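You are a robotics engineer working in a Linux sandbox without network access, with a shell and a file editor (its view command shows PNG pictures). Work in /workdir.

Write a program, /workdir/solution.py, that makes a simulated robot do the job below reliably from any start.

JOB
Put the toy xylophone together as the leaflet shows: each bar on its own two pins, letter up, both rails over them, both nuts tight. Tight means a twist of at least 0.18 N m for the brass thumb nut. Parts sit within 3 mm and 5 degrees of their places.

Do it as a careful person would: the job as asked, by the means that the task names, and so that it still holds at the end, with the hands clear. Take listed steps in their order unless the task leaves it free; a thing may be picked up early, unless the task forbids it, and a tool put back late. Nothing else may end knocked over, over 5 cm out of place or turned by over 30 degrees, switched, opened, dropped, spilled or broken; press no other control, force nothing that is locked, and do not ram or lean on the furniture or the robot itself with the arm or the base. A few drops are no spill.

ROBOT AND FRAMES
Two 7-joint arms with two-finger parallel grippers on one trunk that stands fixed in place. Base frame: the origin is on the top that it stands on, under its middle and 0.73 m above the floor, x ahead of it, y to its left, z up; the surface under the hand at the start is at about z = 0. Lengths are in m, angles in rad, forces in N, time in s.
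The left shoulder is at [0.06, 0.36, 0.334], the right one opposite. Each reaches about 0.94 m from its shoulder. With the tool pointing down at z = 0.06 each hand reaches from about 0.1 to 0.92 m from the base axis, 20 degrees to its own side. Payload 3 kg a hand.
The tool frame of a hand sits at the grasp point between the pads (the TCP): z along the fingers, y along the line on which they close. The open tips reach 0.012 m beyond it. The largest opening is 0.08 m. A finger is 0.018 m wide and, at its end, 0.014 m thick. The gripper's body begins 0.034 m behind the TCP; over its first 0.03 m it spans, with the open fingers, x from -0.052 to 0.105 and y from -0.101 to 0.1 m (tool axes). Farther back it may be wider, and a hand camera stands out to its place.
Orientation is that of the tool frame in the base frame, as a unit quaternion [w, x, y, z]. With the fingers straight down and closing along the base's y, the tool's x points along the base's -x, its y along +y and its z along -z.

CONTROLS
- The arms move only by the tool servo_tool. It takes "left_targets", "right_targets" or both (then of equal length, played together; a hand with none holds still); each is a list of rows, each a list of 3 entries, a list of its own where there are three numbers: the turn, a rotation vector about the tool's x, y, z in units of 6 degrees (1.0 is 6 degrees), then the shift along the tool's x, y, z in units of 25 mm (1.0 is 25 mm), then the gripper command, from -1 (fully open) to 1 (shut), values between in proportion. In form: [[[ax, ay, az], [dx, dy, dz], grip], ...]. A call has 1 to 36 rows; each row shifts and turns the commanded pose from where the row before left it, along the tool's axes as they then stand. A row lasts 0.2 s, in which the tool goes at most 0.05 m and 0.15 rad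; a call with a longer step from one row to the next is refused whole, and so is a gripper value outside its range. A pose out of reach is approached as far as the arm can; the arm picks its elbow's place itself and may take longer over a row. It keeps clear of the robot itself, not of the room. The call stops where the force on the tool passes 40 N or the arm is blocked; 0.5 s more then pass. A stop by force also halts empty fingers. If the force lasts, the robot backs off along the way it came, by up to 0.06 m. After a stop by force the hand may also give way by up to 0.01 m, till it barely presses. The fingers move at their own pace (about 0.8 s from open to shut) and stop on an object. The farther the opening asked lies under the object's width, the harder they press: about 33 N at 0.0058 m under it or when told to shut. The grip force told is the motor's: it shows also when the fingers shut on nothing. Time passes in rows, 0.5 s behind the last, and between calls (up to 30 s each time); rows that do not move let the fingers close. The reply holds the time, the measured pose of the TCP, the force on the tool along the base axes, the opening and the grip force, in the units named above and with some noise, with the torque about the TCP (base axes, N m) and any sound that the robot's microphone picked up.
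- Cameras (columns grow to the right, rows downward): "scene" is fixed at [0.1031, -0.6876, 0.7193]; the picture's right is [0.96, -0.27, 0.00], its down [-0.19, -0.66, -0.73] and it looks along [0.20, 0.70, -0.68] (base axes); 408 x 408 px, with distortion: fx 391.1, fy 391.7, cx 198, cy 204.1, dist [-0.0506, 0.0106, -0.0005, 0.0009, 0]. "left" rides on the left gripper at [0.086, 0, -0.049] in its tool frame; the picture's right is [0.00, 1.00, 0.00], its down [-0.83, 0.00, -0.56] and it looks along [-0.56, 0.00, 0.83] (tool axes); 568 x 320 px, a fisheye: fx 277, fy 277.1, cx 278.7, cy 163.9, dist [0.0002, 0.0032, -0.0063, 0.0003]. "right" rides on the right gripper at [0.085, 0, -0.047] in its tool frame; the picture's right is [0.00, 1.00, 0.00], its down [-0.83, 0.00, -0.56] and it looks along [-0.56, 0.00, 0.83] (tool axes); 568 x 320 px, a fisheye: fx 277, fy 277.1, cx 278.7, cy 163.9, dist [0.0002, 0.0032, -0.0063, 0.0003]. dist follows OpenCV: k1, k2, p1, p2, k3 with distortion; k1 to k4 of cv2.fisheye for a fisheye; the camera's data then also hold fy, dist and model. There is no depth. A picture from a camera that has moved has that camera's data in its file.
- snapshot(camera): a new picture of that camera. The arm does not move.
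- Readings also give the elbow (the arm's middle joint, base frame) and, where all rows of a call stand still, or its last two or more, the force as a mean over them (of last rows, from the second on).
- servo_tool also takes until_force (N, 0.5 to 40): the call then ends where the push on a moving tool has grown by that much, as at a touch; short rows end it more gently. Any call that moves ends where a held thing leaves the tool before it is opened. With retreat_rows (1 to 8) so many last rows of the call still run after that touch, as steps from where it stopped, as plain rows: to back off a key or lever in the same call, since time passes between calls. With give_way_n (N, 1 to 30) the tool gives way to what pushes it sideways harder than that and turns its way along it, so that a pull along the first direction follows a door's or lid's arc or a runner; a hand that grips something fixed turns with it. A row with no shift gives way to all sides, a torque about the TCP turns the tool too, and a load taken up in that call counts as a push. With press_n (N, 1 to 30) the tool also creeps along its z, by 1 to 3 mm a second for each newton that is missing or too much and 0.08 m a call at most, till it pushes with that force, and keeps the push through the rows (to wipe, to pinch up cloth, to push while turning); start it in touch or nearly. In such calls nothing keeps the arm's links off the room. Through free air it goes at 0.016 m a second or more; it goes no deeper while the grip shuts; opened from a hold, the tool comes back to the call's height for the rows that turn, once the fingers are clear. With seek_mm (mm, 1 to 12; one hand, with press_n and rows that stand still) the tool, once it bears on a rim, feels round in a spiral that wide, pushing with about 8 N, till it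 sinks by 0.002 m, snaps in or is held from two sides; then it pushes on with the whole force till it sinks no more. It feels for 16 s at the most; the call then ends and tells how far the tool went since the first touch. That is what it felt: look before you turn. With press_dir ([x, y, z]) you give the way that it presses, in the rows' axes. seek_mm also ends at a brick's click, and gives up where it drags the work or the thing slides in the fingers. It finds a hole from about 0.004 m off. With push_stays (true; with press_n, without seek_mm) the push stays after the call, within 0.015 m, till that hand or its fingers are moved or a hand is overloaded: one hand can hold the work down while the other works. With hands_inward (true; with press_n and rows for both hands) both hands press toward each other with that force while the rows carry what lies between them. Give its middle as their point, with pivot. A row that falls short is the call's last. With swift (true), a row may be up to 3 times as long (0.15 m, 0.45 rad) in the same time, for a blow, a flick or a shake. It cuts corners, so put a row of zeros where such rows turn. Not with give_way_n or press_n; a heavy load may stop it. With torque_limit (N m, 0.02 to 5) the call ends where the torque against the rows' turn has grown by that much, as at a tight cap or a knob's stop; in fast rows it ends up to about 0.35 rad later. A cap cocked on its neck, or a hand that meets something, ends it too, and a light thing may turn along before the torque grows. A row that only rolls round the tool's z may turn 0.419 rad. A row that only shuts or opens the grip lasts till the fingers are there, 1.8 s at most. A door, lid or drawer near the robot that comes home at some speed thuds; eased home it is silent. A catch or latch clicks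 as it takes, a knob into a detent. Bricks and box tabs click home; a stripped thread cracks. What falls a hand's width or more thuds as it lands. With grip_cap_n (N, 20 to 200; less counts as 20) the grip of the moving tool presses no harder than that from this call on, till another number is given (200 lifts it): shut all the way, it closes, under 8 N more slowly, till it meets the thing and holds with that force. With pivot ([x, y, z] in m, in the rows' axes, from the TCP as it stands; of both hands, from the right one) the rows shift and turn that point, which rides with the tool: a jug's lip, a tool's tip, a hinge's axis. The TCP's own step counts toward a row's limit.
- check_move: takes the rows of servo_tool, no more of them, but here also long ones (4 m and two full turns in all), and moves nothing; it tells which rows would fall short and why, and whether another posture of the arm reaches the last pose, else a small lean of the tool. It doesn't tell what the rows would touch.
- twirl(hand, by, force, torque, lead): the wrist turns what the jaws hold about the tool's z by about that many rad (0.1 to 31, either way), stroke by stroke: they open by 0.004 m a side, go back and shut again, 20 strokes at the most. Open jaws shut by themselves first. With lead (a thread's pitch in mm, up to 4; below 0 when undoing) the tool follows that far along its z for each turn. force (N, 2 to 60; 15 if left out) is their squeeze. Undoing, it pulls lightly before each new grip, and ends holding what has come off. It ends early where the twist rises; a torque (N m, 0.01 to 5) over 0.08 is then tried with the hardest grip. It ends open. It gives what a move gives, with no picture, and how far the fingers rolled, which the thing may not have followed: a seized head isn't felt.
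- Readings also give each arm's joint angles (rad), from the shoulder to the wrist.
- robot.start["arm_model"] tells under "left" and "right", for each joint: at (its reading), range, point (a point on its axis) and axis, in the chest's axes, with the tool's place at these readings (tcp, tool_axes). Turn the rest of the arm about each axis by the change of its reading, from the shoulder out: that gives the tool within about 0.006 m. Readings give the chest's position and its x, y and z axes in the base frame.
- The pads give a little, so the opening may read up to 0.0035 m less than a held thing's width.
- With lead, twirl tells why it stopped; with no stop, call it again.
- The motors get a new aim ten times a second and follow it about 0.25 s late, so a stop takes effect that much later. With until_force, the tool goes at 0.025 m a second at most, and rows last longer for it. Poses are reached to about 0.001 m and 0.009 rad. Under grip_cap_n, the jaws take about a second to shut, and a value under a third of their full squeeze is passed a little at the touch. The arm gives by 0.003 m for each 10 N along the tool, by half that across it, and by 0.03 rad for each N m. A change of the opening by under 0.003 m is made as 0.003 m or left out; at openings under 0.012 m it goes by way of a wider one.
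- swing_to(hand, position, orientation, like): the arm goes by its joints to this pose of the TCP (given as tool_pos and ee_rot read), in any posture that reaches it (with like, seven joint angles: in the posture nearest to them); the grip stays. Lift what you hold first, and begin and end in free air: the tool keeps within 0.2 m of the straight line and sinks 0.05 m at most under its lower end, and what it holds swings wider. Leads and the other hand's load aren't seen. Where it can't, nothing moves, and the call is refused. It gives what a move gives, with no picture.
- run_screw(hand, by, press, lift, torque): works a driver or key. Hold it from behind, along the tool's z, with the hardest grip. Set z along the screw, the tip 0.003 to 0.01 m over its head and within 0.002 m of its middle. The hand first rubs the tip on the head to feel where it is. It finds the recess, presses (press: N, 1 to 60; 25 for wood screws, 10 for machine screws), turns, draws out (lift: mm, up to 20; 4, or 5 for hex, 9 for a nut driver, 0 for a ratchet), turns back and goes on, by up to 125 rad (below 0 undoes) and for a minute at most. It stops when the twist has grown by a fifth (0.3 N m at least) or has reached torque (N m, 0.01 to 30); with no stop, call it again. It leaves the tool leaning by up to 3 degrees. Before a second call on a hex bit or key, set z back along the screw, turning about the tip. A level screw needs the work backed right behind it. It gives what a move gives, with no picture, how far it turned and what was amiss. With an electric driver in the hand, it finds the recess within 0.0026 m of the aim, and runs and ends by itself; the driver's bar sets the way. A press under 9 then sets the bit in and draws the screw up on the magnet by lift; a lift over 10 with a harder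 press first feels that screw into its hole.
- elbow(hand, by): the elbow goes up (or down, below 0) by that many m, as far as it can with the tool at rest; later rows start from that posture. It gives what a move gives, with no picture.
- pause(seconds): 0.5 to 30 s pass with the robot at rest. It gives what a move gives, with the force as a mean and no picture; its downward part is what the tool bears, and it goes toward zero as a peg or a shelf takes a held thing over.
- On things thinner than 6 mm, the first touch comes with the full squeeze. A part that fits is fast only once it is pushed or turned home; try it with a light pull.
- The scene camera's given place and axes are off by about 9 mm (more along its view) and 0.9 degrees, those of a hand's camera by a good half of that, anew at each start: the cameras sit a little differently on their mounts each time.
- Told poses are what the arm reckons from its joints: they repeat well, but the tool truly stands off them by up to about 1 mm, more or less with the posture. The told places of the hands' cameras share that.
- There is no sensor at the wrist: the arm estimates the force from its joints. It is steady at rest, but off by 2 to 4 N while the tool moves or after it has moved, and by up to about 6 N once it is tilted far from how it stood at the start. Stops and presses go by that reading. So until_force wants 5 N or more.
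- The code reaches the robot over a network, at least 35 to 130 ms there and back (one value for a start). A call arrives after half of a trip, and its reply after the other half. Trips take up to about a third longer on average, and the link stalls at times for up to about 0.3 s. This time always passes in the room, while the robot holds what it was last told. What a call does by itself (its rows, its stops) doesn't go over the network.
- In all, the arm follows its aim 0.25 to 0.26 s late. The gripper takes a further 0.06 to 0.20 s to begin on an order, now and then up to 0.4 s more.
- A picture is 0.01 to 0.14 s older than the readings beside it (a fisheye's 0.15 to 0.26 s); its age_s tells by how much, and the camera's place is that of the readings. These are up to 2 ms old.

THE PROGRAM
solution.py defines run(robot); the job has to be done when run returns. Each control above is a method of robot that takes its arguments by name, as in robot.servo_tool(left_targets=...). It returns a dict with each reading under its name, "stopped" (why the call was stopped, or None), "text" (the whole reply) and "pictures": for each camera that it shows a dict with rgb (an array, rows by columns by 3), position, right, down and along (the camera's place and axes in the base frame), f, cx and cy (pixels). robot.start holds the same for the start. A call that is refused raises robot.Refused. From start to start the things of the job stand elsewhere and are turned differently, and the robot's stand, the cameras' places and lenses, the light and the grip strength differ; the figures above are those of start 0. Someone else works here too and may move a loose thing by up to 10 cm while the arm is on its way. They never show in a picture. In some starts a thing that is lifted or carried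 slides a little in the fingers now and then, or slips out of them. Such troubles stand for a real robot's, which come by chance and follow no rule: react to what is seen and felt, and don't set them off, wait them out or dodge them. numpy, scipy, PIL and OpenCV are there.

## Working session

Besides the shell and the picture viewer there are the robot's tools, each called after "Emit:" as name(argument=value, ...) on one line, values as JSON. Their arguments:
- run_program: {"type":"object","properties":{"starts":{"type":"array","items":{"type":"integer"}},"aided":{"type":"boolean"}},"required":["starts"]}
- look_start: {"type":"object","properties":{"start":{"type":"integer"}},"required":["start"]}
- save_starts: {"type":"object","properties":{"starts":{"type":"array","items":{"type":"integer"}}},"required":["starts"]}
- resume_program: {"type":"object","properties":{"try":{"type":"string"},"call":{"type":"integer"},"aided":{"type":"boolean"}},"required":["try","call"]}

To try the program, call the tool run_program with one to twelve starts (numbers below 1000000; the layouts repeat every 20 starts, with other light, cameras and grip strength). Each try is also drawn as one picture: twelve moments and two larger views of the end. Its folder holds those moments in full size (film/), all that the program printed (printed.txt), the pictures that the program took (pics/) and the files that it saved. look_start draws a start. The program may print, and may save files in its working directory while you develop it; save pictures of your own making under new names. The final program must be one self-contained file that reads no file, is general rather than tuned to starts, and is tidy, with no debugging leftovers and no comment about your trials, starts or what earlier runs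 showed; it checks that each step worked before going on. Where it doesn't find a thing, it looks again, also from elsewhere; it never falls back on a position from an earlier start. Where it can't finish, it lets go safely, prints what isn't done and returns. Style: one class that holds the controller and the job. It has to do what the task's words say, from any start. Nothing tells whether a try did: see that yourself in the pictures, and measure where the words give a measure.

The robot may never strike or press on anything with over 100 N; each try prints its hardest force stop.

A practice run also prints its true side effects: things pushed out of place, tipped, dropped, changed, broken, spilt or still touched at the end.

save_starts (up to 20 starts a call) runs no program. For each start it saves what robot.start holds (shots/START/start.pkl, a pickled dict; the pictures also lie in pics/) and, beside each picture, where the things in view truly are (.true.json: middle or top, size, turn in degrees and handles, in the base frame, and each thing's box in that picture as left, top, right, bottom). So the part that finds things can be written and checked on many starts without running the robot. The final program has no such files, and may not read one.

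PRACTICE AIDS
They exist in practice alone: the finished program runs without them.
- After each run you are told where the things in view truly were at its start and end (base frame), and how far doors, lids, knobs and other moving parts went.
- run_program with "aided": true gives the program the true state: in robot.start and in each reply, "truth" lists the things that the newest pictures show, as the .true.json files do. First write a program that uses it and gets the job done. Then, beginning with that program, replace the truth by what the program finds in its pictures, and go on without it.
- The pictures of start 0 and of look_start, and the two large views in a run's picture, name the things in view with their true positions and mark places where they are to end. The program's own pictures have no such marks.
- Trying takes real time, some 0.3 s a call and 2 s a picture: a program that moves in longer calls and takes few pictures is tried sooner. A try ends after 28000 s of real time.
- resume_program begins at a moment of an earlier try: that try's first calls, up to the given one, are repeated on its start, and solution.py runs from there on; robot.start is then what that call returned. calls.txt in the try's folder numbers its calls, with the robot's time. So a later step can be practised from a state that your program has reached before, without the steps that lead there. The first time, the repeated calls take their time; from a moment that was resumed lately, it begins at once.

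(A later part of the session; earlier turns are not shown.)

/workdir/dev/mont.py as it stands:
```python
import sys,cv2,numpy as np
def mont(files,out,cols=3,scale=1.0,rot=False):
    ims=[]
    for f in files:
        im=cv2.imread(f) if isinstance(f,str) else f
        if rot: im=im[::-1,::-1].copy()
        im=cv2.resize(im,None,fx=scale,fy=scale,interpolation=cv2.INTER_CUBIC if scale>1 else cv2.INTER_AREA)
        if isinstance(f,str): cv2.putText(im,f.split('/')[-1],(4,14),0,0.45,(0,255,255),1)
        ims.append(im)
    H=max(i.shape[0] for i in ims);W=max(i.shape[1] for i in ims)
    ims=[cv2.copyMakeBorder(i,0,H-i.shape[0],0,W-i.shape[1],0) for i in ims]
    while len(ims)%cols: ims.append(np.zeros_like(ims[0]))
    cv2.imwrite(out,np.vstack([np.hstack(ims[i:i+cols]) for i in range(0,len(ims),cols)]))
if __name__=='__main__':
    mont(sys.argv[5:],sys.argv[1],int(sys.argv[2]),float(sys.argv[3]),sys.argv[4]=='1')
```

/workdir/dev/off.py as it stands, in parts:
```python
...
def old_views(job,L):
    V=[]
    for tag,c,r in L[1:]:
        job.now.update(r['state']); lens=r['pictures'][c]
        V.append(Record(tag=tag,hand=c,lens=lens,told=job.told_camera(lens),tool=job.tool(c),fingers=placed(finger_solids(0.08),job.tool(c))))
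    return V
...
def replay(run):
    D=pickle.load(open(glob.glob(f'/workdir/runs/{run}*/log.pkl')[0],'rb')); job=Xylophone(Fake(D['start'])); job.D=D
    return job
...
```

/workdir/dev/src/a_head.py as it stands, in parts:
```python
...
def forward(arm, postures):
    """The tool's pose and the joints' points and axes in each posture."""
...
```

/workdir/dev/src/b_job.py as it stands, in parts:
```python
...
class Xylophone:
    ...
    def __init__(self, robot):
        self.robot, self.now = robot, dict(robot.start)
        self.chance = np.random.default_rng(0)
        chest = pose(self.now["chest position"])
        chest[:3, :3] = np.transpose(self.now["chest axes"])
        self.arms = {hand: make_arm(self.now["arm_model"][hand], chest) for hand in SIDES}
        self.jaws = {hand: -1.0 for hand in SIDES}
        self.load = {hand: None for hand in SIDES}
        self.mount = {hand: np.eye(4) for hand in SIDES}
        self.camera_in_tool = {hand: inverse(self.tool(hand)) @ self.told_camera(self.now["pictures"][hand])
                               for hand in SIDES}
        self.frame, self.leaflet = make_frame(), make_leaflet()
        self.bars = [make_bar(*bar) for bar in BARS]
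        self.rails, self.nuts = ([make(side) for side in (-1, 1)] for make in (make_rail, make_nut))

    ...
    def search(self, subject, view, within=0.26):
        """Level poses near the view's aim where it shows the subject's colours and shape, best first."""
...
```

Emit:
run_program(starts=[5,7,11,15])

```text
start 5: the program ran to its end; ended at 639 s after 572 calls; force stops 0; side effects: none; picture: runs/011_start5/film.png
truly, at the start (base frame, m): xylophone frame middle [0.296, 0.012, 0.035], turned -94.0 degrees; blue tone bar middle [0.292, 0.225, 0.021], turned -90.0 degrees; red tone bar middle [0.292, 0.275, 0.021], turned -90.0 degrees; pink tone bar middle [0.292, 0.325, 0.021], turned -90.0 degrees; yellow tone bar middle [0.292, 0.375, 0.021], turned -90.0 degrees; keeper rail middle [0.35, 0.425, 0.021], turned 0.0 degrees; green tone bar middle [0.293, -0.204, 0.021], turned -90.0 degrees; purple tone bar middle [0.293, -0.254, 0.021], turned -90.0 degrees; orange tone bar middle [0.293, -0.304, 0.021], turned -90.0 degrees; teal tone bar middle [0.293, -0.354, 0.021], turned -90.0 degrees; keeper rail middle [0.35, -0.404, 0.021], turned 0.0 degrees; brass thumb nut middle [0.5, 0.326, 0.011], turned 80.0 degrees; brass thumb nut middle [0.409, -0.346, 0.017], turned -140.0 degrees; xylophone leaflet middle [0.602, 0.01, 0.133], turned -90.0 degrees; pale parts board middle [0.345, -0.304, 0.01], turned -90.0 degrees; window handle middle [0.779, 0.107, 0.644], turned to 0.0 degrees (shut 0.0, open 90.0)
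truly, at the end (base frame, m): xylophone frame middle [0.296, 0.013, 0.035], turned -94.0 degrees; blue tone bar middle [0.293, -0.041, 0.036], turned -94.0 degrees; red tone bar middle [0.304, 0.131, 0.036], turned -94.0 degrees; pink tone bar middle [0.289, -0.107, 0.036], turned -94.0 degrees; yellow tone bar middle [0.299, 0.066, 0.036], turned -94.0 degrees; keeper rail middle [0.262, 0.014, 0.053], turned -90.0 degrees; green tone bar middle [0.298, 0.033, 0.036], turned -94.0 degrees; purple tone bar middle [0.29, -0.074, 0.036], turned -94.0 degrees; orange tone bar middle [0.302, 0.099, 0.036], turned -93.0 degrees; teal tone bar middle [0.295, -0.008, 0.036], turned -93.0 degrees; keeper rail middle [0.35, -0.404, 0.021], turned 0.0 degrees; brass thumb nut middle [0.409, -0.346, 0.017], turned -140.0 degrees; pale parts board middle [0.345, -0.304, 0.01], turned -90.0 degrees; buggy wing middle [0.45, 0.6, 0.043], turned -90.0 degrees; dark parts board middle [0.345, 0.325, 0.01], turned -90.0 degrees; buggy bumper middle [0.355, 0.64, 0.007], turned 0.0 degrees
truly, parts that move: window handle turns from 0 (shut) to 90 (open) degrees: 0 at the start, 0 to 0 on the way, 0 at the end
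nut [331.5 374.9  20.3] 90
nut [ 409.4 -346.3   16.6] 0
Traceback (most recent call last):
  File "solution.py", line 1120, in run
    try: main(job)
         ~~~~^^^^^
  File "solution.py", line 1143, in main
    job.put_on(part)
    ~~~~~~~~~~^^^^^^
  File "solution.py", line 1111, in g
    try: r=f(s,*a,**k)
           ~^^^^^^^^^^
  File "solution.py", line 1043, in put_on
    hand = self.pick(part)
  File "solution.py", line 1111, in g
    try: r=f(s,*a,**k)
           ~^^^^^^^^^^
  File "solution.py", line 940, in pick
    raise Unfinished(f"the {part.name} is out of reach")
<run_path>.Unfinished: the keeper rail is out of reach

done: ['red', 'orange', 'yellow', 'green', 'teal', 'blue', 'purple', 'pink', 'keeper'] t 638.5 calls 572 pics 79 cpu 68

start 7: the program ran to its end; ended at 339 s after 289 calls; force stops 0; side effects: none; picture: runs/011_start7/film.png
truly, at the start (base frame, m): xylophone frame middle [0.273, 0.063, 0.035], turned -85.0 degrees; blue tone bar middle [0.292, 0.275, 0.021], turned -90.0 degrees; red tone bar middle [0.292, 0.325, 0.021], turned -90.0 degrees; pink tone bar middle [0.292, 0.375, 0.021], turned -90.0 degrees; yellow tone bar middle [0.292, 0.425, 0.021], turned -90.0 degrees; keeper rail middle [0.35, 0.475, 0.021], turned 0.0 degrees; green tone bar middle [0.277, -0.17, 0.021], turned -87.0 degrees; purple tone bar middle [0.279, -0.22, 0.021], turned -87.0 degrees; orange tone bar middle [0.282, -0.27, 0.021], turned -87.0 degrees; teal tone bar middle [0.285, -0.32, 0.021], turned -87.0 degrees; keeper rail middle [0.345, -0.366, 0.021], turned 3.0 degrees; brass thumb nut middle [0.507, 0.328, 0.013], turned 95.0 degrees; brass thumb nut middle [0.408, -0.321, 0.017], turned 78.0 degrees; xylophone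 leaflet middle [0.614, 0.052, 0.133], turned -89.0 degrees
truly, at the end (base frame, m): xylophone frame middle [0.273, 0.063, 0.035], turned -85.0 degrees; blue tone bar middle [0.293, 0.275, 0.021], turned -90.0 degrees; red tone bar middle [0.262, 0.182, 0.036], turned -85.0 degrees; pink tone bar middle [0.293, 0.375, 0.021], turned -90.0 degrees; yellow tone bar middle [0.268, 0.117, 0.036], turned -85.0 degrees; keeper rail middle [0.35, 0.475, 0.021], turned 0.0 degrees; green tone bar middle [0.277, -0.17, 0.021], turned -87.0 degrees; purple tone bar middle [0.279, -0.22, 0.021], turned -87.0 degrees; orange tone bar middle [0.265, 0.149, 0.036], turned -85.0 degrees; teal tone bar middle [0.285, -0.32, 0.021], turned -87.0 degrees; keeper rail middle [0.345, -0.366, 0.021], turned 3.0 degrees; brass thumb nut middle [0.507, 0.328, 0.013], turned 95.0 degrees; brass thumb nut middle [0.408, -0.321, 0.017], turned 78.0 degrees; pale parts board middle [0.335, -0.267, 0.01], turned -87.0 degrees; dark parts board middle [0.345, 0.375, 0.01], turned -90.0 degrees; xylophone leaflet middle [0.614, 0.052, 0.133], turned -89.0 degrees
nut [330.7 425.5  19.8] 90
nut [ 407.1 -321.    16.7] 1
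Traceback (most recent call last):
  File "solution.py", line 1120, in run
    try: main(job)
         ~~~~^^^^^
  File "solution.py", line 1143, in main
    job.put_on(part)
    ~~~~~~~~~~^^^^^^
  File "solution.py", line 1111, in g
    try: r=f(s,*a,**k)
           ~^^^^^^^^^^
  File "solution.py", line 1043, in put_on
    hand = self.pick(part)
  File "solution.py", line 1111, in g
    try: r=f(s,*a,**k)
           ~^^^^^^^^^^
  File "solution.py", line 940, in pick
    raise Unfinished(f"the {part.name} is out of reach")
<run_path>.Unfinished: the green bar is out of reach

done: ['red', 'orange', 'yellow'] t 338.7 calls 289 pics 37 cpu 34

start 11: the program ran to its end; ended at 385 s after 305 calls; force stops 0; side effects: none; picture: runs/011_start11/film.png
truly, at the start (base frame, m): xylophone frame middle [0.224, -0.041, 0.035], turned 180.0 degrees; blue tone bar middle [0.293, 0.225, 0.021], turned -90.0 degrees; red tone bar middle [0.293, 0.275, 0.021], turned -90.0 degrees; pink tone bar middle [0.293, 0.325, 0.021], turned -90.0 degrees; yellow tone bar middle [0.293, 0.375, 0.021], turned -90.0 degrees; keeper rail middle [0.35, 0.425, 0.021], turned 0.0 degrees; green tone bar middle [0.287, -0.19, 0.021], turned -93.0 degrees; purple tone bar middle [0.285, -0.239, 0.021], turned -93.0 degrees; orange tone bar middle [0.282, -0.289, 0.021], turned -93.0 degrees; teal tone bar middle [0.279, -0.339, 0.021], turned -93.0 degrees; keeper rail middle [0.334, -0.392, 0.021], turned -3.0 degrees; brass thumb nut middle [0.468, 0.261, 0.017], turned -152.0 degrees; brass thumb nut middle [0.423, -0.195, 0.017], turned 121.0 degrees; xylophone leaflet middle [0.608, 0.008, 0.133], turned -91.0 degrees; pale parts board middle [0.334,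 -0.292, 0.01], turned -93.0 degrees; window sash middle [0.852, -0.043, 0.685], turned to 0.0 degrees (shut 0.0, open 80.0)
truly, at the end (base frame, m): xylophone frame middle [0.224, -0.041, 0.035], turned 180.0 degrees; blue tone bar middle [0.292, 0.225, 0.021], turned -90.0 degrees; red tone bar middle [0.343, -0.042, 0.036], turned 180.0 degrees; pink tone bar middle [0.292, 0.325, 0.021], turned -90.0 degrees; yellow tone bar middle [0.278, -0.041, 0.036], turned -180.0 degrees; keeper rail middle [0.35, 0.425, 0.021], turned 0.0 degrees; green tone bar middle [0.287, -0.19, 0.021], turned -93.0 degrees; purple tone bar middle [0.285, -0.239, 0.021], turned -93.0 degrees; orange tone bar middle [0.311, -0.042, 0.036], turned 180.0 degrees; teal tone bar middle [0.279, -0.339, 0.021], turned -93.0 degrees; keeper rail middle [0.334, -0.392, 0.021], turned -3.0 degrees; brass thumb nut middle [0.468, 0.261, 0.017], turned -152.0 degrees; brass thumb nut middle [0.423, -0.195, 0.017], turned 121.0 degrees; pale parts board middle [0.334, -0.292, 0.01], turned -93.0 degrees; buggy wing middle [0.45, 0.6, 0.043], turned -90.0 degrees; dark parts board middle [0.345, 0.325, 0.01], turned -90.0 degrees
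truly, parts that move: window sash turns from 0 (shut) to 80 (open) degrees: 0 at the start, 0 to 0 on the way, 0 at the end
nut [468.  259.9  17.2] 1
nut [ 423.9 -196.1   16.5] 1
Traceback (most recent call last):
  File "solution.py", line 1120, in run
    try: main(job)
         ~~~~^^^^^
  File "solution.py", line 1143, in main
    job.put_on(part)
    ~~~~~~~~~~^^^^^^
  File "solution.py", line 1111, in g
    try: r=f(s,*a,**k)
           ~^^^^^^^^^^
  File "solution.py", line 1043, in put_on
    hand = self.pick(part)
  File "solution.py", line 1111, in g
    try: r=f(s,*a,**k)
           ~^^^^^^^^^^
  File "solution.py", line 940, in pick
    raise Unfinished(f"the {part.name} is out of reach")
<run_path>.Unfinished: the green bar is out of reach

done: ['red', 'orange', 'yellow'] t 384.6 calls 305 pics 40 cpu 38

start 15: the program ran to its end; ended at 1205 s after 1241 calls; force stops 0; side effects: none; picture: runs/011_start15/film.png
truly, at the start (base frame, m): xylophone frame middle [0.325, 0.026, 0.035], turned 8.0 degrees; blue tone bar middle [0.293, 0.225, 0.021], turned -90.0 degrees; red tone bar middle [0.292, 0.275, 0.021], turned -90.0 degrees; pink tone bar middle [0.292, 0.325, 0.021], turned -90.0 degrees; yellow tone bar middle [0.292, 0.375, 0.021], turned -90.0 degrees; keeper rail middle [0.35, 0.425, 0.021], turned 0.0 degrees; green tone bar middle [0.282, -0.204, 0.021], turned -89.0 degrees; purple tone bar middle [0.283, -0.254, 0.021], turned -89.0 degrees; orange tone bar middle [0.284, -0.304, 0.021], turned -89.0 degrees; teal tone bar middle [0.284, -0.354, 0.021], turned -89.0 degrees; keeper rail middle [0.342, -0.403, 0.021], turned 1.0 degrees; brass thumb nut middle [0.474, 0.182, 0.013], turned -4.0 degrees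; brass thumb nut middle [0.405, -0.188, 0.017], turned -100.0 degrees; xylophone leaflet middle [0.611, 0.034, 0.133], turned -89.0 degrees; pale parts board middle [0.336, -0.303, 0.01], turned -89.0 degrees
truly, at the end (base frame, m): xylophone frame middle [0.325, 0.025, 0.035], turned 8.0 degrees; blue tone bar middle [0.377, 0.033, 0.036], turned 9.0 degrees; red tone bar middle [0.207, 0.008, 0.036], turned 9.0 degrees; pink tone bar middle [0.443, 0.042, 0.036], turned 8.0 degrees; yellow tone bar middle [0.272, 0.017, 0.036], turned 8.0 degrees; keeper rail middle [0.33, -0.009, 0.053], turned 12.0 degrees; green tone bar middle [0.305, 0.023, 0.036], turned 8.0 degrees; purple tone bar middle [0.41, 0.038, 0.036], turned 8.0 degrees; orange tone bar middle [0.239, 0.012, 0.036], turned 8.0 degrees; teal tone bar middle [0.345, 0.029, 0.036], turned 8.0 degrees; keeper rail middle [0.32, 0.059, 0.053], turned 5.0 degrees; brass thumb nut middle [0.474, 0.182, 0.013], turned -4.0 degrees; brass thumb nut middle [0.405, -0.188, 0.017], turned -100.0 degrees; pale parts board middle [0.336, -0.303, 0.01], turned -89.0 degrees; buggy wing middle [0.45, 0.6, 0.043], turned -90.0 degrees; dark parts board middle [0.345, 0.325, 0.01], turned -90.0 degrees
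nut [330.8 375.1  19.9] 90
nut [ 404.8 -188.6   16.7] 0
", line 1111, in g
    try: r=f(s,*a,**k)
           ~^^^^^^^^^^
  File "solution.py", line 1046, in put_on
    self.check_seat(hand, part)
    ~~~~~~~~~~~~~~~^^^^^^^^^^^^
  File "solution.py", line 1111, in g
    try: r=f(s,*a,**k)
           ~^^^^^^^^^^
  File "solution.py", line 1037, in check_seat
    self.locate(part)
    ~~~~~~~~~~~^^^^^^
  File "solution.py", line 1111, in g
    try: r=f(s,*a,**k)
           ~^^^^^^^^^^
  File "solution.py", line 835, in locate
    raise Unfinished(f"the {subject.name} is nowhere to be seen")
<run_path>.Unfinished: the keeper rail is nowhere to be seen

done: ['red', 'orange', 'yellow', 'green', 'teal', 'blue', 'purple', 'pink', 'keeper'] t 1205.0 calls 1241 pics 142 cpu 132
```

```bash
cd /workdir; for s in 5 7 11; do echo == $s; grep -v "^ *File\|^    [a-z~]*(\|\^\^" runs/011_start$s/out.txt | tail -22 | head -14 | cut -c1-230; done; grep -c REFUSED runs/011*/out.txt; grep -h "STOP\|NOTE" runs/011*/out.txt | cut -c1-200 | sort | uniq -c
```

```text
== 5
     REFUSED swing_to it found no way there; nothing moved
     REFUSED swing_to it found no way there; nothing moved
     REFUSED swing_to it found no way there; nothing moved
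     swing 0 tilt 2 2 0 rot 4 z 0.12 0.11 0.11 dev 0.00 [ 1.1 -1.  -1.6  2.8 -1.4  1.   0.8] [-0.  -0.1 -0.   0.1 -0.   0.1 -0. ] [ 371.7 -404.6  115. ] err 0.08
     swing 0 tilt 4 4 0 rot 7 z 0.13 0.11 0.11 dev 0.00 [ 1.1 -1.  -1.6  2.8 -1.4  1.   0.8] [ 0.  -0.1 -0.   0.1 -0.   0.1  0. ] [ 371.7 -404.6  115. ] err 0.08
     swing 0 tilt 7 7 0 rot 14 z 0.15 0.11 0.11 dev 0.00 [ 1.1 -1.  -1.5  2.6 -1.4  1.1  0.8] [-0.  -0.  -0.   0.2 -0.   0.  -0. ] [ 371.7 -404.6  115. ] err 0.08
     REFUSED swing_to it found no way there; nothing moved
     REFUSED swing_to it found no way there; nothing moved
     REFUSED swing_to it found no way there; nothing moved
     swing 0 tilt 1 1 0 rot 3 z 0.12 0.11 0.11 dev 0.00 [ 1.1 -1.1 -1.6  2.8 -1.4  1.1  0.8] [ 0.  -0.2 -0.   0.1 -0.1  0.2  0. ] [ 371.7 -404.6  115. ] err 0.17
     swing 0 tilt 3 3 0 rot 7 z 0.13 0.11 0.11 dev 0.00 [ 1.1 -1.1 -1.6  2.7 -1.4  1.1  0.8] [ 0.  -0.2 -0.   0.1 -0.1  0.1  0. ] [ 371.7 -404.6  115. ] err 0.17
     swing 0 tilt 6 6 0 rot 14 z 0.15 0.11 0.11 dev 0.00 [ 1.1 -1.1 -1.6  2.6 -1.4  1.1  0.8] [ 0.  -0.2 -0.   0.2 -0.1  0.2  0. ] [ 371.7 -404.6  115. ] err 0.17
     travel right None [ 390.6 -430.1  119.4] q [ 1.1 -1.1 -1.6  2.8 -1.4  1.1  0.8] risk [0.3] calls 52 cpu 3.9
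Traceback (most recent call last):
== 7
     REFUSED swing_to it found no way there; nothing moved
     REFUSED swing_to it found no way there; nothing moved
     REFUSED swing_to it found no way there; nothing moved
     swing 0 tilt 4 4 2 rot 3 z 0.13 0.12 0.12 dev 0.00 [ 1.8 -1.2 -1.5  2.8 -1.5  1.2  1.5] [ 0.  -0.  -0.   0.1  0.   0.   0. ] [ 320.2 -177.1  120.8] err 0.08
     swing 0 tilt 4 4 0 rot 6 z 0.13 0.12 0.12 dev 0.00 [ 1.8 -1.2 -1.5  2.8 -1.5  1.2  1.5] [ 0.  -0.  -0.   0.2  0.   0.   0.1] [ 276.7 -171.9  115. ] err 0.15
     swing 0 tilt 8 8 0 rot 12 z 0.15 0.12 0.12 dev 0.01 [ 1.8 -1.2 -1.5  2.6 -1.5  1.2  1.4] [-0.  -0.  -0.   0.3  0.  -0.   0.1] [ 276.7 -171.9  115. ] err 0.15
     REFUSED swing_to it found no way there; nothing moved
     REFUSED swing_to it found no way there; nothing moved
     REFUSED swing_to it found no way there; nothing moved
     swing 0 tilt 4 4 2 rot 3 z 0.13 0.12 0.12 dev 0.00 [ 1.8 -1.2 -1.5  2.8 -1.5  1.2  1.5] [ 0.  -0.  -0.   0.1  0.   0.   0. ] [ 320.8 -177.4  121. ] err 0.08
     swing 0 tilt 4 4 0 rot 6 z 0.13 0.11 0.11 dev 0.00 [ 1.8 -1.2 -1.5  2.8 -1.5  1.2  1.5] [ 0.  -0.  -0.   0.2  0.   0.   0.1] [ 276.7 -171.9  115. ] err 0.16
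     swing 0 tilt 8 8 0 rot 12 z 0.15 0.11 0.11 dev 0.01 [ 1.8 -1.2 -1.5  2.6 -1.5  1.2  1.4] [ 0.  -0.  -0.   0.3  0.   0.   0.1] [ 276.7 -171.9  115. ] err 0.16
     travel right None [ 364.2 -185.1  129. ] q [ 1.8 -1.2 -1.5  2.8 -1.5  1.2  1.5] risk [0.3] calls 45 cpu 3.0
Traceback (most recent call last):
== 11
     REFUSED swing_to it found no way there; nothing moved
     REFUSED swing_to it found no way there; nothing moved
     REFUSED swing_to it found no way there; nothing moved
     swing 0 tilt 4 4 2 rot 4 z 0.13 0.12 0.12 dev 0.00 [-1.4  1.   1.6  2.8 -1.4  1.1 -1.6] [-0.   0.  -0.   0.1 -0.   0.  -0. ] [ 339.1 -197.6  122.6] err 0.08
     swing 0 tilt 4 4 0 rot 9 z 0.13 0.11 0.11 dev 0.00 [-1.4  1.   1.6  2.8 -1.4  1.1 -1.6] [-0.   0.  -0.   0.2 -0.   0.  -0. ] [ 297.2 -190.4  115. ] err 0.15
     swing 0 tilt 8 8 0 rot 18 z 0.16 0.11 0.11 dev 0.01 [-1.4  1.1  1.6  2.6 -1.4  1.1 -1.6] [-0.   0.   0.   0.3  0.  -0.  -0. ] [ 297.2 -190.4  115. ] err 0.15
     REFUSED swing_to it found no way there; nothing moved
     REFUSED swing_to it found no way there; nothing moved
     REFUSED swing_to it found no way there; nothing moved
     swing 0 tilt 3 3 1 rot 5 z 0.13 0.12 0.12 dev 0.00 [-1.4  1.2  1.6  2.8 -1.5  1.2 -1.6] [ 0.   0.1 -0.   0.1 -0.   0.1  0. ] [ 337.5 -200.   119. ] err 0.08
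     swing 0 tilt 3 3 0 rot 9 z 0.13 0.11 0.11 dev 0.00 [-1.4  1.2  1.6  2.8 -1.5  1.2 -1.6] [ 0.   0.1 -0.   0.2 -0.   0.1  0. ] [ 297.2 -190.4  115. ] err 0.15
     swing 0 tilt 7 7 0 rot 18 z 0.15 0.11 0.11 dev 0.01 [-1.4  1.1  1.6  2.6 -1.5  1.2 -1.6] [ 0.   0.2 -0.   0.3 -0.1  0.1  0. ] [ 297.2 -190.4  115. ] err 0.15
     travel right None [ 377.8 -211.4  126. ] q [-1.4  1.2  1.6  2.8 -1.5  1.2 -1.6] risk [0.3] calls 44 cpu 3.6
Traceback (most recent call last):
runs/011_start11/out.txt:52
runs/011_start15/out.txt:319
runs/011_start5/out.txt:83
runs/011_start7/out.txt:52
```

```bash
cd /workdir && grep -n "put_on keeper" runs/011_start15/out.txt; awk '/put_on keeper/{c++} c>=1' runs/011_start15/out.txt | head -90 | cut -c1-200
```

```text
434:>put_on keeper rail t=533.1 n=460
474:>put_on keeper rail t=571.9 n=493
>put_on keeper rail t=533.1 n=460
  >pick keeper rail t=533.1 n=460
     travel right 0 [ 379.9 -420.   300.5] q [-1.2 -1.1  0.9  2.7  0.8  1.4 -0.9] risk [0.2] calls 1 cpu 0.3
     travel left 0 [371.1 424.4 114.6] q [-1.4 -0.8  1.5  2.9  1.3  0.9 -1. ] risk [0.6] calls 2 cpu 0.3
     fit#168 v69 keeper rail 0.87 [349.6 425.2  20.7] r[ 0.2  0.3 -0.1] d [0.5 0.6 0.2] r[-0.   0.3 -0. ] 
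     slide True [371.6 425.1  65.7] err [-0.3  0.5 -0.2] [0.0, 0.11, -0.08] F [0.3, -0.2, 1.0] op 0.0311 q [-1.6 -0.8  1.8  2.8  1.5  0.7 -1.2]
     fit#169 v70 keeper rail 0.78 [349.9 425.1  20.5] r[ 0.  -0.1 -0.2] d [ 0.2 -0.1 -0.3] r[ 0.  -0.1 -0. ] 
     slide True [371.9 425.   30.5] err [ 0.7 -0.3  0. ] [0.0, 0.11, -0.08] F [-0.3, -1.3, -0.5] op 0.0311 q [-1.8 -0.8  2.   2.8  1.6  0.7 -1.2]
     slide True [372.6 424.7 115. ] err [-0.8 -0.6 -0.2] [-0.0, -0.0, 0.0] F [0.8, -0.8, -1.7] op 0.0152 q [-1.4 -0.8  1.5  2.9  1.3  0.8 -1. ]
  <pick left
  >place left keeper rail t=548.6 n=472
    >line_up left keeper rail t=548.6 n=472
       travel left 0 [351.1  -5.2 114.7] q [-1.  -0.5  2.   2.4  0.9  0.7  0.5] risk [0.2] calls 3 cpu 0.6
       fit#170 v71 keeper rail 0.58 [329.2  -9.3 104.4] r[-0.1  0.  11.4] d [-0.4  0.3 -0.2] r[-0.  -0.1 -0.4] 
       fit#171 v71 frame 0.73 [324.6  25.2  -0. ] r[0.  0.1 8.4] d [ 0.   0.4 -0. ] r[0.  0.1 0. ] 
       slide True [351.7  -4.9  98.7] err [ 0.2 -0.3  0.4] [-0.1, -0.17, -0.29] F [1.5, -0.1, 0.8] op 0.0152 q [-1.  -0.6  2.   2.4  0.9  0.7  0.5]
       fit#172 v72 keeper rail 0.58 [329.9  -9.3  89.1] r[-0.1  0.1 11.4] d [0.1 0.1 0.2] r[-0.   0.1 -0. ] 
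       fit#173 v72 frame 0.74 [324.9  25.2   0.1] r[0.  0.1 8.4] d [0.3 0.  0.1] r[ 0.   0.1 -0. ] 
       slide True [352.   -4.9  89.7] err [0.4 0.2 0.3] [-0.14, 0.0, 0.16] F [1.0, -0.6, 0.6] op 0.0152 q [-1.1 -0.6  2.1  2.4  1.   0.6  0.4]
       fit#174 v73 keeper rail 0.59 [330.1  -9.1  79.8] r[ 0.  -0.  11.9] d [-0.3  0.1 -0.2] r[-0.  -0.1  0.1] 
       fit#175 v73 frame 0.75 [324.7  25.3  -0.1] r[0.  0.1 8.4] d [-0.2  0.  -0.1] r[0.  0.1 0. ] 
       slide True [352.1  -4.9  86.1] err [-0.2  0.2 -0.8] [0.02, -0.23, 0.22] F [1.9, -1.3, 1.0] op 0.0152 q [-1.1 -0.6  2.1  2.4  1.   0.6  0.4]
     slide True [352.1  -4.9  63.1] err [0.  0.2 1.2] [0.23, -0.09, -0.14] F [1.1, -0.6, -0.1] op 0.0152 q [-1.2 -0.6  2.2  2.4  1.   0.6  0.4]
     slide True [352.   -4.7 115. ] err [-0.3  0.2 -1. ] [0.0, -0.0, 0.0] F [0.6, -0.9, 0.5] op 0.0233 q [-1.  -0.5  2.   2.4  0.8  0.7  0.5]
  <place None
  >check_seat left keeper rail t=566.5 n=487
     fit#176 v74 frame 0.32 [324.4  25.1   0.1] r[0.  0.1 8.4] d [-0.3 -0.1  0.1] r[0.  0.1 0. ] 
    >locate frame t=567.5 n=489
       travel left 0 [335.2  25.4 263.3] q [-0.7 -0.8  1.3  2.3  0.9  1.5  0.2] risk [0.] calls 2 cpu 0.3
       fit#177 v75 frame 0.60 [323.9  25.3  -0. ] r[0.2 0.  8.3] d [-1.   0.5 -0. ] r[ 0.2  0.  -0.7] 
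       fit#178 v75 frame 0.31 [357.2  27.2   0.3] r[ 0.  -0.1  8.6] d [-3.2 -2.4  0.3] r[ 0.  -0.1 -0.4] 
       fit#179 v75 frame 0.17 [321.3  42.3   0.5] r[   0.2    0.2 -172.7] d [ 3.4 -2.6  0.5] r[-0.1  0.1  1.3] 
       fit#180 v75 frame 0.13 [326.2  10.5   0.8] r[  -0.1   -0.1 -171. ] d [ 3.7 -1.1  0.8] r[ 0.1 -0.1  0. ] 
       fit#181 v75 frame 0.18 [390.3  33.3  -0.1] r[ 0.1 -0.2  8.6] d [-4.9 -1.  -0.1] r[ 0.1 -0.2 -0.4] 
       fit#182 v75 frame 0.29 [291.1  18.2   1.3] r[0.  0.1 8.6] d [-0.9  3.4  1.3] r[ 0.   0.1 -0.4] 
       fit#183 v75 frame 0.05 [433.2  40.3  -3.9] r[ 0.  -0.1  9.7] d [ 0.4 -2.3 -3.9] r[ 0.  -0.1  0.7] 
       fit#184 v75 frame 0.10 [321.1  51.7   0. ] r[  -0.2   -0.1 -174.8] d [1.8 3.1 0. ] r[ 0.  -0.1 -0.8] 
     fit#185 v74 keeper rail 0.60 [329.2  -9.1  52.4] r[ 0.2  0.1 11.6] d [0.3 0.2 0.6] r[-0.   0.1  0. ] 
  <check_seat None
<put_on None
>put_on keeper rail t=571.9 n=493
  >pick keeper rail t=571.9 n=493
     travel left 0 [379.8 420.3 300.1] q [-1.1 -1.   0.8  2.7  0.7  1.3 -0.8] risk [0.2] calls 2 cpu 0.3
     travel right 0 [ 364.  -402.7  115.1] q [-1.3 -1.1  1.6  2.9  1.4  1.1 -1. ] risk [0.8] calls 1 cpu 0.3
     fit#186 v76 keeper rail 0.87 [ 342.9 -403.1   20.1] r[-0.1  0.1  0.7] d [ 1.2 -0.   0.3] r[-0.   0.1 -0.1] 
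     slide True [ 364.9 -402.9   65.1] err [-0.5 -0.3  0. ] [-0.11, -0.0, 0.01] F [0.2, -1.7, -0.1] op 0.0311 q [-1.4 -1.1  1.8  2.8  1.6  1.  -1.1]
     fit#187 v77 keeper rail 0.78 [ 343.1 -403.3   19.9] r[ 0.  -0.   0.7] d [ 0.2 -0.2 -0.2] r[ 0. -0. -0.] 
     slide True [ 365.1 -403.    29.9] err [ 0.8 -0.2  0. ] [-0.11, -0.0, 0.13] F [0.9, -1.0, 0.3] op 0.0311 q [-1.5 -1.1  1.9  2.8  1.7  1.  -1.2]
     slide True [ 365.9 -403.2  115. ] err [-0.6  0.4 -0.2] [0.0, 0.0, 0.11] F [0.9, 0.0, -0.9] op 0.0152 q [-1.3 -1.1  1.6  2.9  1.4  1.1 -1. ]
  <pick right
  >place right keeper rail t=590.9 n=505
    >line_up right keeper rail t=590.9 n=505
       REFUSED swing_to it found no way there; nothing moved
       REFUSED swing_to it found no way there; nothing moved
       REFUSED swing_to it found no way there; nothing moved
       REFUSED swing_to it found no way there; nothing moved
       swing 0 tilt 0 1 1 rot 0 z 0.12 0.12 0.12 dev 0.00 [-1.  -1.   1.7  2.5  1.3  1.  -0.3] [ 0.1 -0.1 -0.  -0.   0.   0.1  0.1] [405.4 -68.  124.1] err 0.08
       swing 0 tilt 0 1 1 rot 0 z 0.12 0.12 0.12 dev 0.00 [-1.  -1.   1.7  2.5  1.3  1.  -0.4] [ 0.1 -0.1  0.  -0.1  0.   0.1  0.2] [405.4 -68.  124.1] err 0.08
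       swing 0 tilt 0 1 1 rot 0 z 0.12 0.12 0.12 dev 0.01 [-1.1 -1.   1.6  2.6  1.3  1.1 -0.6] [ 0.2 -0.   0.1 -0.2 -0.   0.   0.4] [405.4 -68.  124.1] err 0.08
       REFUSED swing_to it found no way there; nothing moved
       REFUSED swing_to it found no way there; nothing moved
       REFUSED swing_to it found no way there; nothing moved
       swing 0 tilt 0 0 0 rot 1 z 0.12 0.12 0.12 dev 0.00 [-1.  -0.9  1.7  2.5  1.2  1.  -0.3] [ 0.  -0.1 -0.  -0.   0.   0.1  0. ] [406.1 -62.2 123.9] err 0.06
       swing 0 tilt 0 0 0 rot 1 z 0.12 0.12 0.12 dev 0.00 [-1.  -1.   1.7  2.5  1.3  1.  -0.3] [ 0.  -0.   0.  -0.1  0.   0.   0.1] [406.1 -62.2 123.9] err 0.06
       swing 0 tilt 0 1 1 rot 1 z 0.12 0.12 0.12 dev 0.00 [-1.  -1.   1.7  2.5  1.3  1.  -0.3] [ 0.1 -0.   0.  -0.1  0.   0.   0.2] [389.2 -20.  123.6] err 0.15
       REFUSED swing_to it found no way there; nothing moved
       REFUSED swing_to it found no way there; nothing moved
       REFUSED swing_to it found no way there; nothing moved
       swing 0 tilt 0 0 0 rot 0 z 0.12 0.12 0.12 dev 0.00 [-0.9 -0.9  1.7  2.4  1.2  1.  -0.2] [ 0. -0.  0. -0.  0.  0.  0.] [401.1 -47.3 122.4] err 0.03
       swing 0 tilt 0 0 0 rot 0 z 0.12 0.12 0.12 dev 0.00 [-0.9 -0.9  1.7  2.4  1.2  1.  -0.2] [ 0.  -0.1  0.  -0.   0.   0.   0.1] [396.2 -35.3 121.7] err 0.05
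       swing 0 tilt 0 0 0 rot 0 z 0.12 0.12 0.12 dev 0.00 [-1.  -0.9  1.7  2.5  1.2  1.  -0.3] [ 0.  -0.   0.  -0.1 -0.   0.   0.1] [396.2 -35.3 121.7] err 0.05
       REFUSED swing_to it found no way there; nothing moved
       REFUSED swing_to it found no way there; nothing moved
       REFUSED swing_to it found no way there; nothing moved
       swing 0 tilt 0 1 1 rot 3 z 0.12 0.12 0.12 dev 0.00 [-0.9 -0.9  1.7  2.4  1.2  1.  -0.2] [ 0.  -0.   0.  -0.1 -0.   0.   0. ] [398.  -24.3 124.2] err 0.06
       swing 0 tilt 0 2 2 rot 7 z 0.12 0.12 0.12 dev 0.00 [-0.9 -0.9  1.7  2.4  1.2  1.  -0.2] [ 0.  -0.1  0.  -0.1 -0.   0.1  0.1] [386.9  10.  124.2] err 0.13
       swing 0 tilt 0 4 4 rot 13 z 0.12 0.12 0.12 dev 0.01 [-0.9 -0.9  1.7  2.4  1.2  1.  -0.2] [ 0.1 -0.1  0.1 -0.3 -0.1  0.1  0.1] [354.4  74.7 120. ] err 0.25
       REFUSED swing_to it found no way there; nothing moved
       REFUSED swing_to it found no way there; nothing moved
       REFUSED swing_to it found no way there; nothing moved
       swing 0 tilt 0 0 0 rot 0 z 0.12 0.12 0.12 dev 0.00 [-0.9 -0.9  1.7  2.4  1.2  1.  -0.2] [ 0. -0.  0. -0. -0.  0.  0.] [398.7 -41.4 122.5] err 0.03
       swing 0 tilt 0 0 0 rot 0 z 0.12 0.12 0.12 dev 0.00 [-0.9 -0.9  1.7  2.4  1.2  1.  -0.2] [ 0. -0.  0. -0. -0.  0.  0.] [398.7 -41.4 122.5] err 0.03
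       swing 0 tilt 0 0 0 rot 1 z 0.12 0.12 0.12 dev 0.00 [-0.9 -0.9  1.7  2.4  1.2  1.  -0.2] [ 0.  -0.   0.  -0.  -0.   0.   0.1] [391.  -23.6 122. ] err 0.08
       REFUSED swing_to it found no way there; nothing moved
       REFUSED swing_to it found no way there; nothing moved
       REFUSED swing_to it found no way there; nothing moved
       swing 0 tilt 0 0 0 rot 0 z 0.12 0.12 0.12 dev 0.00 [-0.9 -0.9  1.7  2.4  1.2  1.  -0.2] [ 0. -0.  0. -0. -0.  0.  0.] [399.7 -42.9 122.8] err 0.03
       swing 0 tilt 0 0 0 rot 1 z 0.12 0.12 0.12 dev 0.00 [-0.9 -0.9  1.7  2.4  1.2  1.  -0.2] [ 0.  -0.   0.  -0.  -0.   0.   0.1] [396.6 -35.5 122.5] err 0.05
       swing 0 tilt 0 0 0 rot 1 z 0.12 0.12 0.12 dev 0.00 [-0.9 -0.9  1.7  2.4  1.2  1.  -0.2] [ 0.  -0.   0.  -0.  -0.   0.   0.1] [389.9 -20.9 121.9] err 0.10
       REFUSED swing_to it found no way there; nothing moved
```

```bash
cd /workdir/dev && cat > t7.py <<'E'
from off import *
import re
for run in ('008_start2','011_start5','011_start7','011_start11','011_start15'):
    job=replay(run); print(run,'scene cam',np.array(job.D['start']['pictures']['scene']['position']))
    ok=set(); bad=set()
    for l in open(f'/workdir/runs/{run}/out.txt'):
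        m=re.search(r'travel right (\w+) .* q \[(.*?)\]',l)
        if m:
            q=np.array(m[2].split(),float); P=forward(job.arms['right'],q[None])[1][0]
            if P[3,1]<-0.5: (bad if m[1]=='None' else ok).add((*P[3].round(2).tolist(),*q.tolist()))
    for o in sorted(ok,key=lambda o:o[1])[:5]: print('  ok',o)
    for o in bad: print('  BAD',o)
E
python3 t7.py
```

```text
008_start2 scene cam [ 0.06 -0.72  0.73]
  ok (-0.07, -0.59, 0.52, 0.8, -1.1, -0.9, 2.7, -0.8, 1.3, -2.7)
  ok (-0.07, -0.59, 0.52, 0.8, -1.1, -0.9, 2.7, -0.8, 1.4, 0.5)
  ok (-0.01, -0.54, 0.6, 0.9, -0.8, -0.7, 2.7, -0.3, 1.5, 0.5)
  ok (-0.06, -0.54, 0.58, 0.7, -0.9, -0.8, 2.7, -0.7, 1.3, 0.4)
  ok (-0.06, -0.54, 0.58, 0.7, -0.9, -0.8, 2.7, -0.7, 1.2, 0.4)
011_start5 scene cam [-0.1  -0.01  0.88]
  ok (0.07, -0.66, 0.45, -1.8, 1.2, 1.6, 2.8, -1.4, 1.2, -3.3)
  ok (0.07, -0.66, 0.45, -1.8, 1.2, 1.6, 2.8, -1.4, 1.2, 0.5)
  ok (0.08, -0.65, 0.48, -1.8, 1.1, 1.6, 2.8, -1.4, 1.2, -0.2)
  ok (0.07, -0.63, 0.51, -1.8, 1.1, 2.1, 2.6, -0.6, 1.6, 0.9)
  ok (-0.06, -0.63, 0.47, -2.2, 1.3, 2.2, 2.7, -0.9, 1.5, -2.5)
  BAD (0.01, -0.65, 0.47, 1.1, -1.1, -1.6, 2.8, -1.4, 1.2, 0.8)
  BAD (0.01, -0.65, 0.47, 1.1, -1.1, -1.6, 2.8, -1.4, 1.1, 0.8)
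011_start7 scene cam [ 0.06 -0.82  0.35]
  ok (0.1, -0.66, 0.45, -1.7, 1.2, 1.6, 2.8, -1.4, 1.2, -3.3)
  ok (0.11, -0.65, 0.48, -1.7, 1.1, 1.6, 2.8, -1.4, 1.1, 0.6)
  ok (0.11, -0.65, 0.48, -1.7, 1.1, 1.6, 2.8, -1.4, 1.2, -0.1)
  ok (-0.06, -0.64, 0.47, -2.2, 1.3, 2.2, 2.7, -0.9, 1.5, -2.5)
  ok (0.07, -0.63, 0.51, -1.8, 1.1, 2.1, 2.6, -0.6, 1.6, 0.9)
  BAD (0.21, -0.63, 0.45, 1.8, -1.2, -1.5, 2.8, -1.5, 1.2, 1.5)
  BAD (0.21, -0.63, 0.45, 1.8, -1.2, -1.6, 2.8, -1.5, 1.3, 1.2)
011_start11 scene cam [ 0.05 -0.75  0.67]
  ok (-0.06, -0.64, 0.47, -2.2, 1.3, 2.2, 2.7, -0.9, 1.5, -2.5)
  ok (0.07, -0.63, 0.51, -1.8, 1.1, 2.1, 2.6, -0.6, 1.6, 0.9)
  ok (-0.05, -0.62, 0.49, -2.2, 1.2, 2.2, 2.7, -0.9, 1.5, 0.6)
  ok (0.07, -0.61, 0.54, -1.8, 1.0, 2.1, 2.6, -0.6, 1.6, 0.8)
  ok (-0.07, -0.59, 0.52, 0.8, -1.1, -0.9, 2.7, -0.8, 1.4, 0.5)
  BAD (0.19, -0.64, 0.45, -1.4, 1.2, 1.6, 2.8, -1.5, 1.3, -1.6)
  BAD (0.19, -0.64, 0.45, -1.4, 1.2, 1.6, 2.8, -1.5, 1.2, -1.6)
011_start15 scene cam [0.02 0.75 0.67]
  ok (0.12, -0.64, 0.49, -1.6, 1.2, 2.2, 2.8, -1.0, 1.7, -0.3)
  ok (-0.06, -0.63, 0.47, -2.2, 1.3, 2.2, 2.7, -0.9, 1.5, -2.5)
  ok (-0.05, -0.62, 0.49, -2.2, 1.2, 2.2, 2.7, -0.9, 1.5, 0.6)
  ok (-0.07, -0.59, 0.52, 0.8, -1.1, -0.9, 2.7, -0.8, 1.4, 0.5)
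```

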